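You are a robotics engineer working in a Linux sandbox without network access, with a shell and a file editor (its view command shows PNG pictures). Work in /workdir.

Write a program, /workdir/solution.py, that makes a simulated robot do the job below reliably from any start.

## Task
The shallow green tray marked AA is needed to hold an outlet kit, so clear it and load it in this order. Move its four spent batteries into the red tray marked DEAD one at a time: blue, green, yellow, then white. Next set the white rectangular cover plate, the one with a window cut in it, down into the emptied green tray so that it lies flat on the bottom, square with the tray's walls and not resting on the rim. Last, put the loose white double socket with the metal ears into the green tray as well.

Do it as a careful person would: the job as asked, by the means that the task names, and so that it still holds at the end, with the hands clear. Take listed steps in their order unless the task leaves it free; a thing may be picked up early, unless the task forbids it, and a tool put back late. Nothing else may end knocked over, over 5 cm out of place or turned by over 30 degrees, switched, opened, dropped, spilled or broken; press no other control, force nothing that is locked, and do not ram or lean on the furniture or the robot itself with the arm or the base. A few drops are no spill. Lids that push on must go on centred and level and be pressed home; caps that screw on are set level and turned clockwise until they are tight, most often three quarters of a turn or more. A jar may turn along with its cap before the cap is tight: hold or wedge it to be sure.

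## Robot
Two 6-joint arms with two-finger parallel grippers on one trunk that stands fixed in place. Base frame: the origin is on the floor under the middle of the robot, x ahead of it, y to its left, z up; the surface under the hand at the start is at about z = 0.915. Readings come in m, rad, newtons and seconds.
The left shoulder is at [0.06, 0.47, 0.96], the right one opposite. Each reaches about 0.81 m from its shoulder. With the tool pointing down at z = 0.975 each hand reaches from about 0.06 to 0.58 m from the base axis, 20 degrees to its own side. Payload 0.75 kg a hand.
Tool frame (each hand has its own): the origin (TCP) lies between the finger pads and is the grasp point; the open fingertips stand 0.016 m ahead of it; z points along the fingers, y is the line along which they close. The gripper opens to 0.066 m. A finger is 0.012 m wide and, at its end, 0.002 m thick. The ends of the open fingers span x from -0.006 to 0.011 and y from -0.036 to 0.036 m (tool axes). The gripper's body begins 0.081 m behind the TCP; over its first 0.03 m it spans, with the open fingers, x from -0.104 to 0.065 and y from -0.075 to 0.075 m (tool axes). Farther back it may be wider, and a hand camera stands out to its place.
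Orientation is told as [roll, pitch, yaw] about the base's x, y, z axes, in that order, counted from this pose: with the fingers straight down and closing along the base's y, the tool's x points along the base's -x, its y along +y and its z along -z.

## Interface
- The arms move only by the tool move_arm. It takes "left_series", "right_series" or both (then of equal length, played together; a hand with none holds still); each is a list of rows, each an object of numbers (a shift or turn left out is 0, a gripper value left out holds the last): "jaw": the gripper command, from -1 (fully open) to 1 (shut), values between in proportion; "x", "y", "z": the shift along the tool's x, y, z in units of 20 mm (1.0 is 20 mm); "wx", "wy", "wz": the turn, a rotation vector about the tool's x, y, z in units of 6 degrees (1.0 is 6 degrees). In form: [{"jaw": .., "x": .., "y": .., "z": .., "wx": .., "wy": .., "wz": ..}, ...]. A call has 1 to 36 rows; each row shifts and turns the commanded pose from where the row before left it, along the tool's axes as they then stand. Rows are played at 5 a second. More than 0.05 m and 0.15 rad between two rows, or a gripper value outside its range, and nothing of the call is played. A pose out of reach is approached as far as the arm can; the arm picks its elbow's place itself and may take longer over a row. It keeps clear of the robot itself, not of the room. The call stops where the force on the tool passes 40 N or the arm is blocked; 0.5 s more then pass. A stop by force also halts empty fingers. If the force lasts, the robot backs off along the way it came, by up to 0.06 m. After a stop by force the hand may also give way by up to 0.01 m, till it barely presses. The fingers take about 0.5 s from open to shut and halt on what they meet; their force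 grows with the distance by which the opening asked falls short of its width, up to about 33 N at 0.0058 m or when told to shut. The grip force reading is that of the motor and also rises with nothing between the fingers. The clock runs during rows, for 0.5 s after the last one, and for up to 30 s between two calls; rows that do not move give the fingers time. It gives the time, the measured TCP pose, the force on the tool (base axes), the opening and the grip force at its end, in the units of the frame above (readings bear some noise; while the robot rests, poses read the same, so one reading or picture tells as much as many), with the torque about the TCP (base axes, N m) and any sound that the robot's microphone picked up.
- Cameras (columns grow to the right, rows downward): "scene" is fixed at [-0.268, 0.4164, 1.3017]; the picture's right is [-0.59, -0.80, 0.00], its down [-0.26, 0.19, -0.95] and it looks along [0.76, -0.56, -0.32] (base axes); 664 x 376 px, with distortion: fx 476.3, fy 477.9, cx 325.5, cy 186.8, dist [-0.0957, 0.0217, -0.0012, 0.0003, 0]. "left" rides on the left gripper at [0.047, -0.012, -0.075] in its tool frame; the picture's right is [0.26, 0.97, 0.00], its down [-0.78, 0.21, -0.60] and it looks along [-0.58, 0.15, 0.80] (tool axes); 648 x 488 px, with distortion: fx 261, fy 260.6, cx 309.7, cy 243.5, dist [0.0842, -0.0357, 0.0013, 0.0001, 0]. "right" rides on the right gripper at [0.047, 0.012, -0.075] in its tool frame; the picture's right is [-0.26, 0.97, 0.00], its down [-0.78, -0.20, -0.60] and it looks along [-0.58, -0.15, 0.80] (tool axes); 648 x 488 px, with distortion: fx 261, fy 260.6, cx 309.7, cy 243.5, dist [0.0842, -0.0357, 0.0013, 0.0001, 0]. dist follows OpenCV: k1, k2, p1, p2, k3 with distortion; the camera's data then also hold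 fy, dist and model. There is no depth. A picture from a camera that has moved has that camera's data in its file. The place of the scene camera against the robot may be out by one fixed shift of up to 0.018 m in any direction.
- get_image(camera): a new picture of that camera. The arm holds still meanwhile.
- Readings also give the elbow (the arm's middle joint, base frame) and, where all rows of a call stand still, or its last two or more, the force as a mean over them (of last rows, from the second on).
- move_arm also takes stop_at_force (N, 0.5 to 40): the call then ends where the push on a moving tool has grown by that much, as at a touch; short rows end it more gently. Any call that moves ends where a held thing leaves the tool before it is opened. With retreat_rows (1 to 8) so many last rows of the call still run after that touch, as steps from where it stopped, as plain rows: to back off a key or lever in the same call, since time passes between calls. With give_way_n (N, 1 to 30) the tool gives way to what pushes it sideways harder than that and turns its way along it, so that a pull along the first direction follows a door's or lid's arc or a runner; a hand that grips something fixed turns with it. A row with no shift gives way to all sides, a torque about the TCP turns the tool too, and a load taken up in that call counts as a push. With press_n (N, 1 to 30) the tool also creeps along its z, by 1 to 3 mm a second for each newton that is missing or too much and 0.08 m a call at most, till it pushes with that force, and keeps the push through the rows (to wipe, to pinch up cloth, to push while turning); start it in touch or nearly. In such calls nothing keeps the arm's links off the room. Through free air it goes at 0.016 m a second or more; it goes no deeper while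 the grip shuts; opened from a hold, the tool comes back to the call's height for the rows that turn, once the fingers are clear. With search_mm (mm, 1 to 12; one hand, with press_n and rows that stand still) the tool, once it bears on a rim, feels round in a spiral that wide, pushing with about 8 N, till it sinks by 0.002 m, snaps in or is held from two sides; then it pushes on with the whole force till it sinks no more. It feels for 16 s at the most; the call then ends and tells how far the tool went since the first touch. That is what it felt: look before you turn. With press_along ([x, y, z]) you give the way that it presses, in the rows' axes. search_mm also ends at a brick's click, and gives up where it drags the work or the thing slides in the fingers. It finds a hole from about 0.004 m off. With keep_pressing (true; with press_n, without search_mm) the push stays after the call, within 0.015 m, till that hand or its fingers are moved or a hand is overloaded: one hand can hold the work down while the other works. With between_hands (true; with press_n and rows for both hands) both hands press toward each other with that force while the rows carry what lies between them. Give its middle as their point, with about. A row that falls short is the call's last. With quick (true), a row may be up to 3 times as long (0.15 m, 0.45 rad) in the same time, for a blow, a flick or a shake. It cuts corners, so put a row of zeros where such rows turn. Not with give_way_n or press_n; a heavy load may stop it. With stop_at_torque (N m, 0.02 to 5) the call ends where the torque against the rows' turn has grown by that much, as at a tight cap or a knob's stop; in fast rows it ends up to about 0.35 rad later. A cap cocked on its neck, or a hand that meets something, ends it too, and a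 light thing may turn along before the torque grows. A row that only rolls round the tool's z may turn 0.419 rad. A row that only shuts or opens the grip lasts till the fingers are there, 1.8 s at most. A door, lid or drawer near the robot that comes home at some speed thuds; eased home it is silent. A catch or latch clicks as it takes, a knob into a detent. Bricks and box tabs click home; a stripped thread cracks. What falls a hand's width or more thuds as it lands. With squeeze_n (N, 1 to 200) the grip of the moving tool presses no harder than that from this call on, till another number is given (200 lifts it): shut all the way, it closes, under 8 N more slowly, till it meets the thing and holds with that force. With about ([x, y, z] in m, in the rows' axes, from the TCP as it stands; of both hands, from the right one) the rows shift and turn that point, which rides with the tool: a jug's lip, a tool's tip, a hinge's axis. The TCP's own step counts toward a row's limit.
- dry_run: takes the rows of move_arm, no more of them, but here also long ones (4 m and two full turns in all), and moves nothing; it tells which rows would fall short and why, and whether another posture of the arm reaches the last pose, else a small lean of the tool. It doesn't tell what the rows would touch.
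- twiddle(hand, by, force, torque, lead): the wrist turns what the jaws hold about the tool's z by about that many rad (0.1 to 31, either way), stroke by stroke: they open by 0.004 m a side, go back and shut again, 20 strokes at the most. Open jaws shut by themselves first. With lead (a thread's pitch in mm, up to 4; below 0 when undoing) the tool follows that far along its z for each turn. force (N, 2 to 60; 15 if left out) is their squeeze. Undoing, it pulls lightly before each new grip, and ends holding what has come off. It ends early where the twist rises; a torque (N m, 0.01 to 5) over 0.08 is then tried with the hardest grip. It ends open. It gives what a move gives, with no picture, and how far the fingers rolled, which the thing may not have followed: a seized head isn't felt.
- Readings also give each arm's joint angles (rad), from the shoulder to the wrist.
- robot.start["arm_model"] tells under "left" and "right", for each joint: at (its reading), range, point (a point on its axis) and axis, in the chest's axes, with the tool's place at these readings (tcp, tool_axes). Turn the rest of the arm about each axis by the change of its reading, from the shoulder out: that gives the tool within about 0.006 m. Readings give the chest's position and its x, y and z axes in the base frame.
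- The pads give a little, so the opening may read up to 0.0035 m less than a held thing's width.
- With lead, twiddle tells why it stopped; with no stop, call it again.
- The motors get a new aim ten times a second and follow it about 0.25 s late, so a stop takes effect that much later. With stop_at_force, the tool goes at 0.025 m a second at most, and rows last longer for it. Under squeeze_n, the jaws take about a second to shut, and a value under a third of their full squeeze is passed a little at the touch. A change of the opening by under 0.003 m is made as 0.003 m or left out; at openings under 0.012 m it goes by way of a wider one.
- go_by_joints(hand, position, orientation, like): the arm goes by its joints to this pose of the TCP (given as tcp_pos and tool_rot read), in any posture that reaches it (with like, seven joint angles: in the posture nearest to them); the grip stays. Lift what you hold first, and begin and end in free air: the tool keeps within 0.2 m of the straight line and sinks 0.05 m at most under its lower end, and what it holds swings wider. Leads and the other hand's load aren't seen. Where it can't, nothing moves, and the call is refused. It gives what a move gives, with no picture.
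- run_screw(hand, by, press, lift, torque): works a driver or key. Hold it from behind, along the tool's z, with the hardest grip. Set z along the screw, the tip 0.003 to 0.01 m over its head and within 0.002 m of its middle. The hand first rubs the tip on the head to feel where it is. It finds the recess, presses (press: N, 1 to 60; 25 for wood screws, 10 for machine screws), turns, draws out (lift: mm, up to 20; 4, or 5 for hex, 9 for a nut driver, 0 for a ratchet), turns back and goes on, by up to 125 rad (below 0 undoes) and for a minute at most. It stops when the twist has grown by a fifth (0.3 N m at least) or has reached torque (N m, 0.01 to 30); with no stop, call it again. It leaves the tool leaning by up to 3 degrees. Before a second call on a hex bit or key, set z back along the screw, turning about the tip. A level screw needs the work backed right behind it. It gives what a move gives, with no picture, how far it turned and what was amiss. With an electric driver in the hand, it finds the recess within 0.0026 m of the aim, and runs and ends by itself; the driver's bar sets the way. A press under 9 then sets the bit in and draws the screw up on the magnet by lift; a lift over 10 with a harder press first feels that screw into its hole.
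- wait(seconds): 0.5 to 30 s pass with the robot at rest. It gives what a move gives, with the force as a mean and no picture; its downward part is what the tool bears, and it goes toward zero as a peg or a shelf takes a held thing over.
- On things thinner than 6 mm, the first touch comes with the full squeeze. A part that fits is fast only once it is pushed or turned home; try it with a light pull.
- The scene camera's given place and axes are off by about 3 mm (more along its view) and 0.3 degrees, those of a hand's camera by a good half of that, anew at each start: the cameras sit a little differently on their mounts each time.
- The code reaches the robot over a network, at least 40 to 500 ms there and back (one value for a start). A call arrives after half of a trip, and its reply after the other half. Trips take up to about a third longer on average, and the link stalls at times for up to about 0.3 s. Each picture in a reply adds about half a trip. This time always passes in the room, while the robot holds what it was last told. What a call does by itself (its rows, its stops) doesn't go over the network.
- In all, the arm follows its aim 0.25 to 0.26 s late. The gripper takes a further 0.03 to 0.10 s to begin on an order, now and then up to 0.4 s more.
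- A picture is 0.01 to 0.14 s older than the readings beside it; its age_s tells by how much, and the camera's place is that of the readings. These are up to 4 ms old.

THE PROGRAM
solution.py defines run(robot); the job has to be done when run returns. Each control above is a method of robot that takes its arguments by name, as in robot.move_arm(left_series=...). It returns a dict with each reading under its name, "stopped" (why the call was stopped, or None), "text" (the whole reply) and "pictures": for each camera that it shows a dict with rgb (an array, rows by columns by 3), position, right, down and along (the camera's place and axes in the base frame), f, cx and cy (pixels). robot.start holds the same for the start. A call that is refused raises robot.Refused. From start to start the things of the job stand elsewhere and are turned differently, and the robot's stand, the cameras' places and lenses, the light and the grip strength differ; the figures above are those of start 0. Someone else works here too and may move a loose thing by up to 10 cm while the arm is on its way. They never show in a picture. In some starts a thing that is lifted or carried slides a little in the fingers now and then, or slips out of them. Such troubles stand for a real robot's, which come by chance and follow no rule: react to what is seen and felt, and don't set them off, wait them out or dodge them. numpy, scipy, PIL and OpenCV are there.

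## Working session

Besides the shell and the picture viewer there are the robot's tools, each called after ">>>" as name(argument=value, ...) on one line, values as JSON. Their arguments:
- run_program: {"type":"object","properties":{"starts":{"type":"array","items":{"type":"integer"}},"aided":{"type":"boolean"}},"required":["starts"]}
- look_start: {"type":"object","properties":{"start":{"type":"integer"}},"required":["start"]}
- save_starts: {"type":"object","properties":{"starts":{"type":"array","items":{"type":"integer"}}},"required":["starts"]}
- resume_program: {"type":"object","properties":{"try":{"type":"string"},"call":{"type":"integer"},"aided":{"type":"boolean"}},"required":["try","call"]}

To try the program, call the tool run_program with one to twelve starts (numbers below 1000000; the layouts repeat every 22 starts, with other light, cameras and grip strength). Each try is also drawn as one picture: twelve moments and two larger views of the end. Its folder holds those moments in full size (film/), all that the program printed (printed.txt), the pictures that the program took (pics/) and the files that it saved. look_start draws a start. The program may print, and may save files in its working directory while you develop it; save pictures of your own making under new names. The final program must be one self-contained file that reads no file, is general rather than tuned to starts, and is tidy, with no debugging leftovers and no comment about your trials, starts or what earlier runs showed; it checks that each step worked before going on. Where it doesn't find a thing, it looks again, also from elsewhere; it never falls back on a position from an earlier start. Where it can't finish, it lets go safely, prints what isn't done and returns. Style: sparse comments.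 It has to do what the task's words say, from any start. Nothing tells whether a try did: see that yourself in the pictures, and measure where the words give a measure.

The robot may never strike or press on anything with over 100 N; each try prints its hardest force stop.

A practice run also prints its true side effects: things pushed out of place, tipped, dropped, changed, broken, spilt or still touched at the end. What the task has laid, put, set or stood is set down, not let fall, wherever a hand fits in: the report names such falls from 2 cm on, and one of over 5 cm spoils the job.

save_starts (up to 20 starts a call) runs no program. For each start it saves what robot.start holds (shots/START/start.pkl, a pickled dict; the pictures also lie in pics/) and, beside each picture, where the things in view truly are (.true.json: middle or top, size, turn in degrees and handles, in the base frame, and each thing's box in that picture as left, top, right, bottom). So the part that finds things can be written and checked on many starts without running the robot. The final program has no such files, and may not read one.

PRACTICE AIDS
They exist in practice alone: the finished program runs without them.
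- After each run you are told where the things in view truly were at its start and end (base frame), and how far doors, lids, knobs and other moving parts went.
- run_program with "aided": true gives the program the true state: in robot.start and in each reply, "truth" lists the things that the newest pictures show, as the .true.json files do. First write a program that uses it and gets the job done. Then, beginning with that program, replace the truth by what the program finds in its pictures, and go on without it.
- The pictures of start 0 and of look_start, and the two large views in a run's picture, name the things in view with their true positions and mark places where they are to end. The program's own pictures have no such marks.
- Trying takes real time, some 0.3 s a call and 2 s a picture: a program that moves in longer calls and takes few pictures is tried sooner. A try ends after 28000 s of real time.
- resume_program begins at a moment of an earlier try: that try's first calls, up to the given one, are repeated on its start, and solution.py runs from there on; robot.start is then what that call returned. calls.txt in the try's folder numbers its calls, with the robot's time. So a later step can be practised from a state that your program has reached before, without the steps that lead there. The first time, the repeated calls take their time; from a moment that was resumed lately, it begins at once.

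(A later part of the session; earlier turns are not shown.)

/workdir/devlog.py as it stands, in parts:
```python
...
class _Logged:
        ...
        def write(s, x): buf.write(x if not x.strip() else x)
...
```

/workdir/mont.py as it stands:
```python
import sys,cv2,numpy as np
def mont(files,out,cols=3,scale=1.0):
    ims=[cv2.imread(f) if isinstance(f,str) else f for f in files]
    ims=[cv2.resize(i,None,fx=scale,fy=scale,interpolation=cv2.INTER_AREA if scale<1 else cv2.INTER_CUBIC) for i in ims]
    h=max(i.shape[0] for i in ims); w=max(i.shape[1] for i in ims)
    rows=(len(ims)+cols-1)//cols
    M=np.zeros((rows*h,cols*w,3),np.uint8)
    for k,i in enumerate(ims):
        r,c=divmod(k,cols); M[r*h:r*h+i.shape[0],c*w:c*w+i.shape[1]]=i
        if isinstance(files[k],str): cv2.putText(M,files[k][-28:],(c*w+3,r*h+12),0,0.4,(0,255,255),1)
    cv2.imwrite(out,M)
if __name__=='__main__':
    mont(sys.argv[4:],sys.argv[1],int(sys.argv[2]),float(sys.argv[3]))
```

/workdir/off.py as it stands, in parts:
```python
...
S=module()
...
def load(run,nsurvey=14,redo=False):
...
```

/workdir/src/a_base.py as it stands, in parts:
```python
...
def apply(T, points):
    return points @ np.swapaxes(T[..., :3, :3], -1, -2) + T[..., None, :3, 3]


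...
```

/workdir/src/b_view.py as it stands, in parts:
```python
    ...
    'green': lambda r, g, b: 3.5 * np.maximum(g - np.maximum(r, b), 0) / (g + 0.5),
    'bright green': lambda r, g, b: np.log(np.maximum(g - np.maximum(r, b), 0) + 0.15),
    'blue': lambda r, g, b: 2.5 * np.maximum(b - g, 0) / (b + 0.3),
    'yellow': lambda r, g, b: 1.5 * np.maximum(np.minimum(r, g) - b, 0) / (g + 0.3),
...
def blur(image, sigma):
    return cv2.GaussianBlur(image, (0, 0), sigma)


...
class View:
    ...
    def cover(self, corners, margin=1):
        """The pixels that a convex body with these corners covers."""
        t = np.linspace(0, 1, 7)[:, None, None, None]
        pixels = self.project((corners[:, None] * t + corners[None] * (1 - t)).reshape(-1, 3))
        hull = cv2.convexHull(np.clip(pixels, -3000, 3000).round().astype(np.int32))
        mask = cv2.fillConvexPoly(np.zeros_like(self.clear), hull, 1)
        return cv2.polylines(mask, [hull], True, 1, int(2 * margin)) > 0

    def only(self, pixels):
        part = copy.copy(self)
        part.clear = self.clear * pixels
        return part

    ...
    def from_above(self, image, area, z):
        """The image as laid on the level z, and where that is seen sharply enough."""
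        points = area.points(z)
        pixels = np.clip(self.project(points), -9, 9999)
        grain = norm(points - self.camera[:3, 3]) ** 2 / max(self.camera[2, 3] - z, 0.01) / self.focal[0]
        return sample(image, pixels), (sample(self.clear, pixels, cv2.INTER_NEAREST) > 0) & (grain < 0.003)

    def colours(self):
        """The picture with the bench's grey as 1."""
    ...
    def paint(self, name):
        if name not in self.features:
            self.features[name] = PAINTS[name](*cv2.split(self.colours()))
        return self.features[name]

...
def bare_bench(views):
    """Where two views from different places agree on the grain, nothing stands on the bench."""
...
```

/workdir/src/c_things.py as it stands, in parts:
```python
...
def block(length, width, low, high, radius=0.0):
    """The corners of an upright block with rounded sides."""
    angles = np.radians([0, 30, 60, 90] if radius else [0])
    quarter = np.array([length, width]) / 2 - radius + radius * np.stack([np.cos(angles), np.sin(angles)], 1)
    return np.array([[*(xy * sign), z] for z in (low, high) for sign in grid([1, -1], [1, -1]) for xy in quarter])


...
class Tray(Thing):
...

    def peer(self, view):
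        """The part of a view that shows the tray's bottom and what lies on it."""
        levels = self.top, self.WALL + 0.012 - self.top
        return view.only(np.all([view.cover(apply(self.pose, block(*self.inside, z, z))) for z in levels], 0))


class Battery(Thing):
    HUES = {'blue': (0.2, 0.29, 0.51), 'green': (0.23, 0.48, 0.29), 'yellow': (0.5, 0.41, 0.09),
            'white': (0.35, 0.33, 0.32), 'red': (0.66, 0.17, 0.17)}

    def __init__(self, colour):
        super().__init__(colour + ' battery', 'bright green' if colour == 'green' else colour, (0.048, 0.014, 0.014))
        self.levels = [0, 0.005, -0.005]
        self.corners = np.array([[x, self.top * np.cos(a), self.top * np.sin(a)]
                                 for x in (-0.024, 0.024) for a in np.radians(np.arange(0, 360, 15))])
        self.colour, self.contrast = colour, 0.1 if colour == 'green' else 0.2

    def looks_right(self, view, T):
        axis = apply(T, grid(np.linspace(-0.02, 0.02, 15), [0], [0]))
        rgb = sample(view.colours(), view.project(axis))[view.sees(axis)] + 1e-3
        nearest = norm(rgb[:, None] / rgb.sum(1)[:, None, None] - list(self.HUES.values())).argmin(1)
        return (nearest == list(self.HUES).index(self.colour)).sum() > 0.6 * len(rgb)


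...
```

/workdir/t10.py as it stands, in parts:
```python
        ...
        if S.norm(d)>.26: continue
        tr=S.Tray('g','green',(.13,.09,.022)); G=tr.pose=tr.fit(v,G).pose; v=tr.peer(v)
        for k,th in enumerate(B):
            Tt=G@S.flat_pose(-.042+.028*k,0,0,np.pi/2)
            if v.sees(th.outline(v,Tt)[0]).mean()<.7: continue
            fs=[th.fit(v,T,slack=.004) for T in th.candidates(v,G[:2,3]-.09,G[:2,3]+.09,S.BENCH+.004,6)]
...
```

View /workdir/v/a.png

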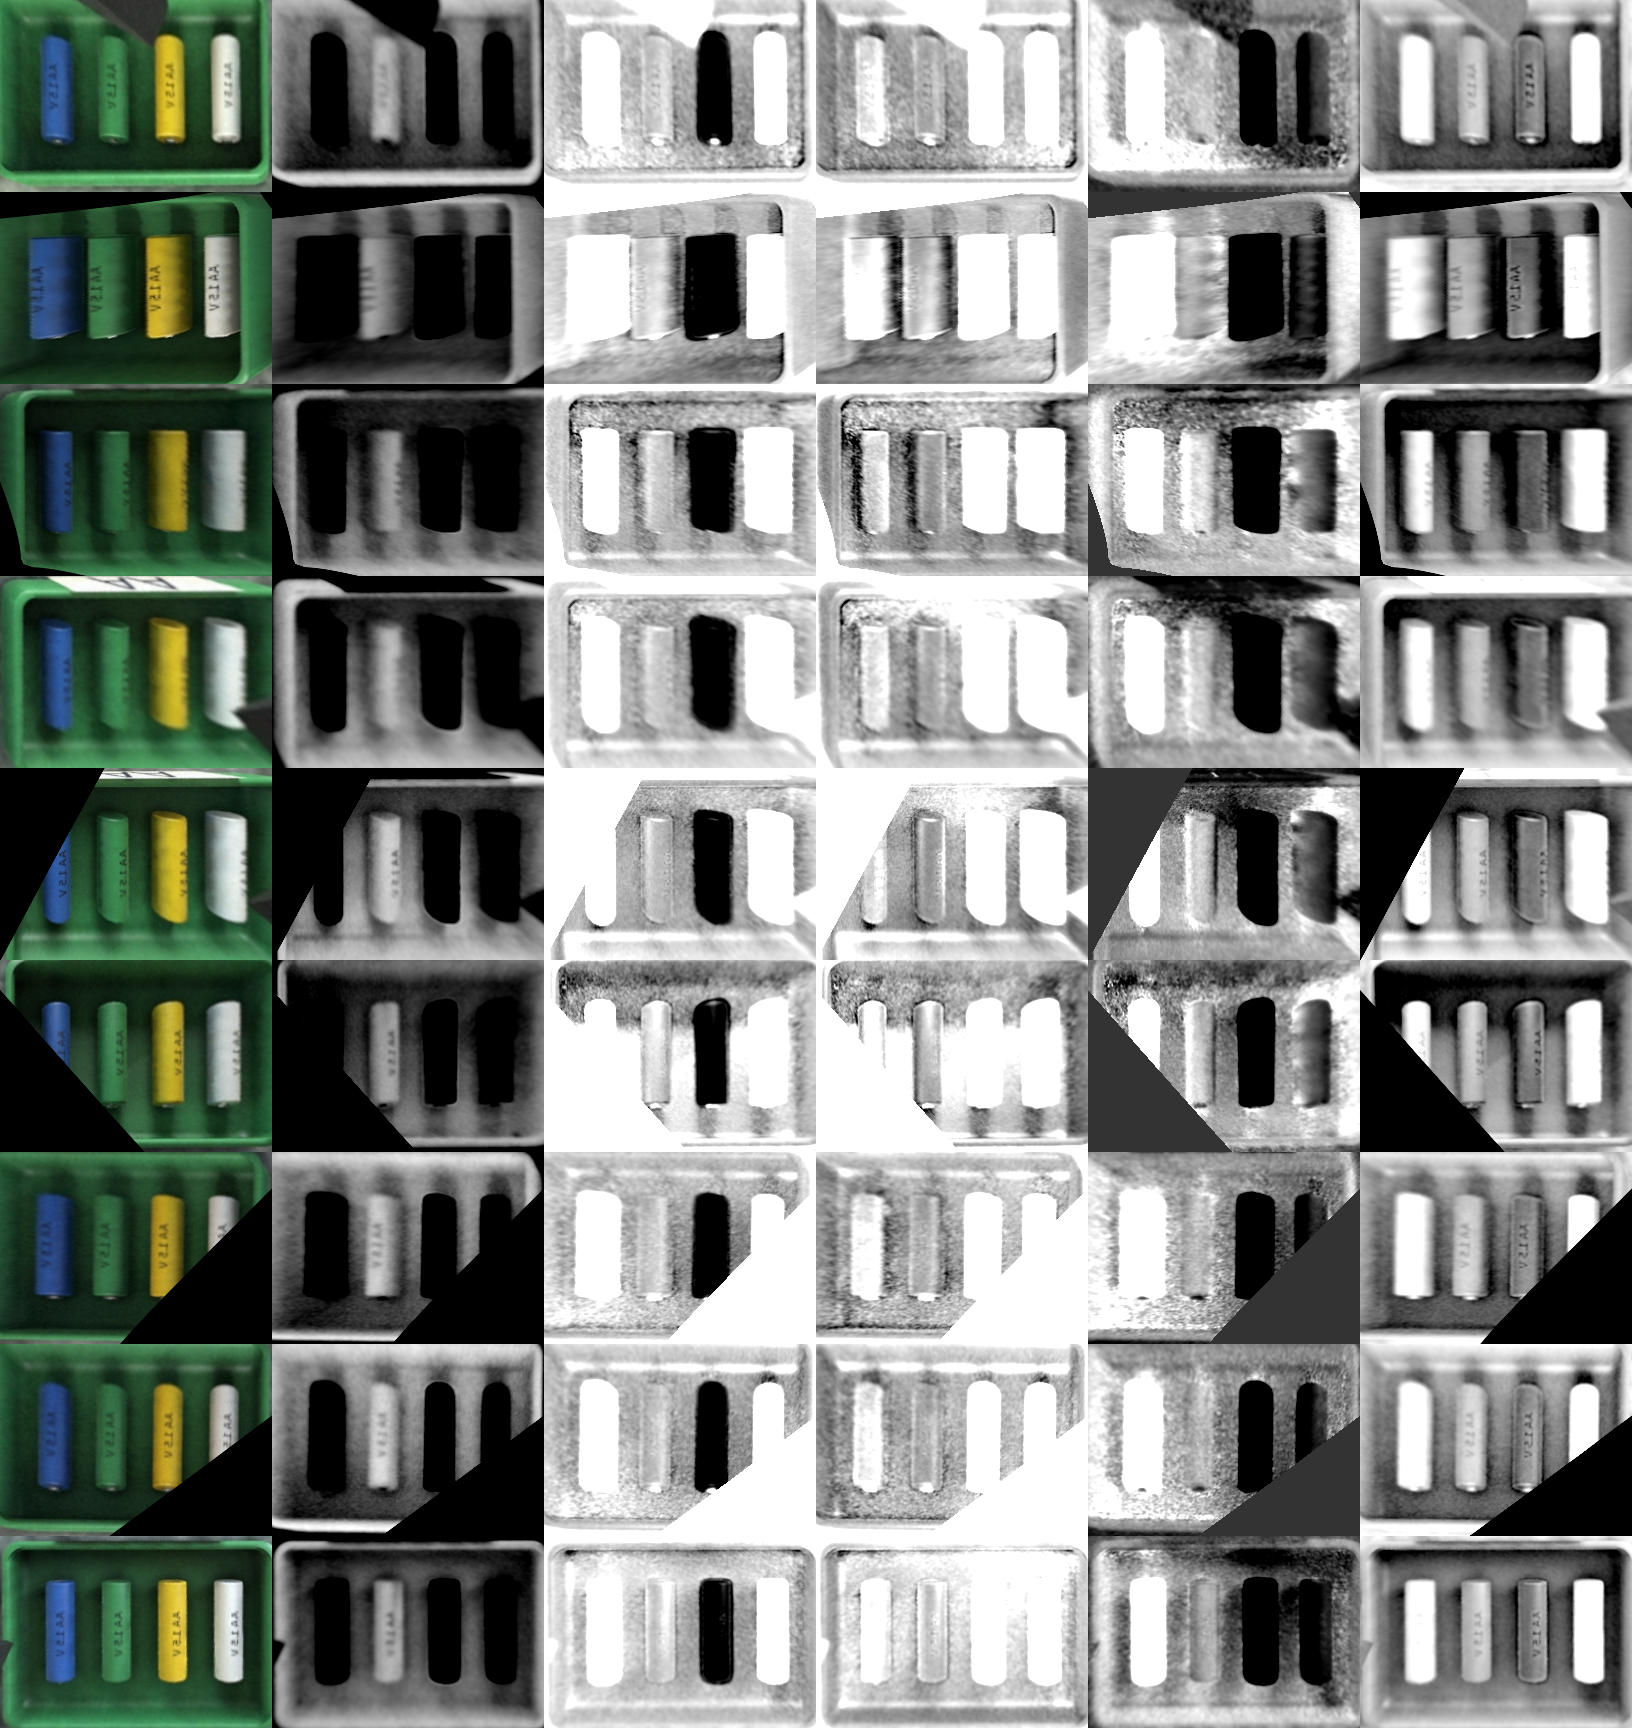

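```bash
cd /workdir && python3 - <<'E'
s=open('src/b_view.py').read()
s=s.replace("    'bright green': lambda r, g, b: np.log(np.maximum(g - np.maximum(r, b), 0) + 0.15),\n","")
open('src/b_view.py','w').write(s)
s=open('src/c_things.py').read()
a=s.index('    def peer('); b=s.index('class Battery')
s=s[:a]+'''    def peer(self, view, thing):
        """The part of a view that shows the tray's bottom. A thing of the tray's colour shows by its brightness."""
        levels = self.top, self.WALL + 0.012 - self.top
        part = view.only(np.all([view.cover(apply(self.pose, block(*self.inside, z, z))) for z in levels], 0))
        if thing.paint == self.paint:
            part = part.only(ndimage.binary_erosion(blur(view.paint(self.paint), 1.5) > 0.15, iterations=2))
            part.features = {**view.features, self.paint: 2 * np.log(view.colours().mean(2) + 0.1)}
        return part


'''+s[b:]
s=s.replace("'bright green' if colour == 'green' else colour","colour").replace("        self.colour, self.contrast = colour, 0.1 if colour == 'green' else 0.2\n","").replace("index(self.colour)","index(self.paint)")
open('src/c_things.py','w').write(s)
s=open('t10.py').read()
s=s.replace("; v=tr.peer(v)\n        for k,th in enumerate(B):","; v0=v\n        for k,th in enumerate(B):\n            v=tr.peer(v0,th)")
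open('t10.py','w').write(s)
E
python3 t10.py
```

```text
008_start3 2 green battery elev 41 d 0.25 (1.0, 0.99, array([-1.4, -2.7])) fp (0.4, 0.9)
008_start3 2 white battery elev 41 d 0.25 None fp (1.0, 0.76)
008_start3 10 green battery elev 62 d 0.23 (0.91, 0.94, array([-1.6,  0.3])) fp (0.74, 0.4)
008_start3 16 green battery elev 75 d 0.19 (1.0, 0.89, array([-1.7,  1. ])) fp None
008_start3 17 green battery elev 71 d 0.14 (0.97, 0.95, array([-1.6,  1. ])) fp (0.79, 0.49)
008_start8 2 green battery elev 49 d 0.22 (1.0, 0.77, array([ 1.9, -1.3])) fp (0.52, 0.52)
008_start8 11 green battery elev 46 d 0.24 (1.0, 0.87, array([2.2, 0.3])) fp (0.48, 0.5)
008_start8 14 green battery elev 38 d 0.24 (0.98, 0.88, array([ 2.4, -1.5])) fp (0.41, 0.42)
008_start8 17 green battery elev 50 d 0.13 (1.0, 0.93, array([-0.6, -2.9])) fp (0.67, 0.47)
008_start8 20 green battery elev 64 d 0.17 (0.94, 0.72, array([ 2.2, -2.8])) fp (0.67, 0.69)
008_start8 21 green battery elev 57 d 0.13 (0.9, 0.76, array([ 2.6, -1.2])) fp (0.59, 0.78)
008_start8 23 green battery elev 33 d 0.23 (0.75, 0.88, array([ 2.2, -3.3])) fp (0.55, 0.0)
008_start4 2 green battery elev 57 d 0.19 (1.0, 0.77, array([-1.4,  0.7])) fp (0.77, 0.52)
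008_start4 11 green battery elev 57 d 0.20 (0.98, 0.86, array([-1.7,  1. ])) fp (0.68, 0.34)
008_start4 16 green battery elev 65 d 0.18 (1.0, 0.97, array([-1.5,  0.9])) fp (0.83, 0.32)
008_start4 17 green battery elev 58 d 0.13 (1.0, 0.98, array([-1.2,  1.1])) fp (0.8, 0.39)
008_start4 20 green battery elev 65 d 0.17 (1.0, 0.95, array([-1.7, -0.2])) fp (0.57, 0.58)
008_start4 21 green battery elev 59 d 0.12 (1.0, 0.95, array([-1.1, -0. ])) fp (0.84, 0.41)
008_start21 8 green battery elev 64 d 0.24 (1.0, 0.91, array([-1. , -1.3])) fp (0.77, 0.44)
008_start21 16 green battery elev 76 d 0.19 (1.0, 0.98, array([-0.2, -1.9])) fp (0.88, 0.26)
008_start21 17 green battery elev 71 d 0.13 (0.99, 1.0, array([-0.1, -1.9])) fp (0.88, 0.32)
007_start2 3 green battery elev 66 d 0.22 (1.0, 1.0, array([-0.5, -1.7])) fp (0.87, 0.5)
007_start2 11 green battery elev 46 d 0.24 (1.0, 0.96, array([-0.4, -2.1])) fp (0.51, 0.37)
```

```bash
cd /workdir && cat > t12.py <<'E'
from off import *
import time
ims=[]
for r in ['008_start3','008_start8','008_start4','008_start21']:
    arms,views,log=load(r); views=views[:14]
    t=time.time(); b=S.bare_bench(views); print(time.time()-t)
    L=[v.from_above(v.rgb,S.WORKTOP,S.BENCH) for v in views]
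    st=np.array([np.where(s[...,None],i,np.nan) for i,s in L])
    import warnings; warnings.simplefilter('ignore')
    m=np.nan_to_num(np.nanmedian(st,0))[...,::-1].astype(np.uint8).copy()
    m[cv2.Canny(b.astype(np.uint8)*255,10,100)>0]=(255,0,255)
    ims.append(m[::-1,::-1])
mont(ims,'v/a.png',2)
E
python3 t12.py
```

```text
1.811650037765503
1.8471729755401611
1.6516180038452148
1.6928317546844482
```

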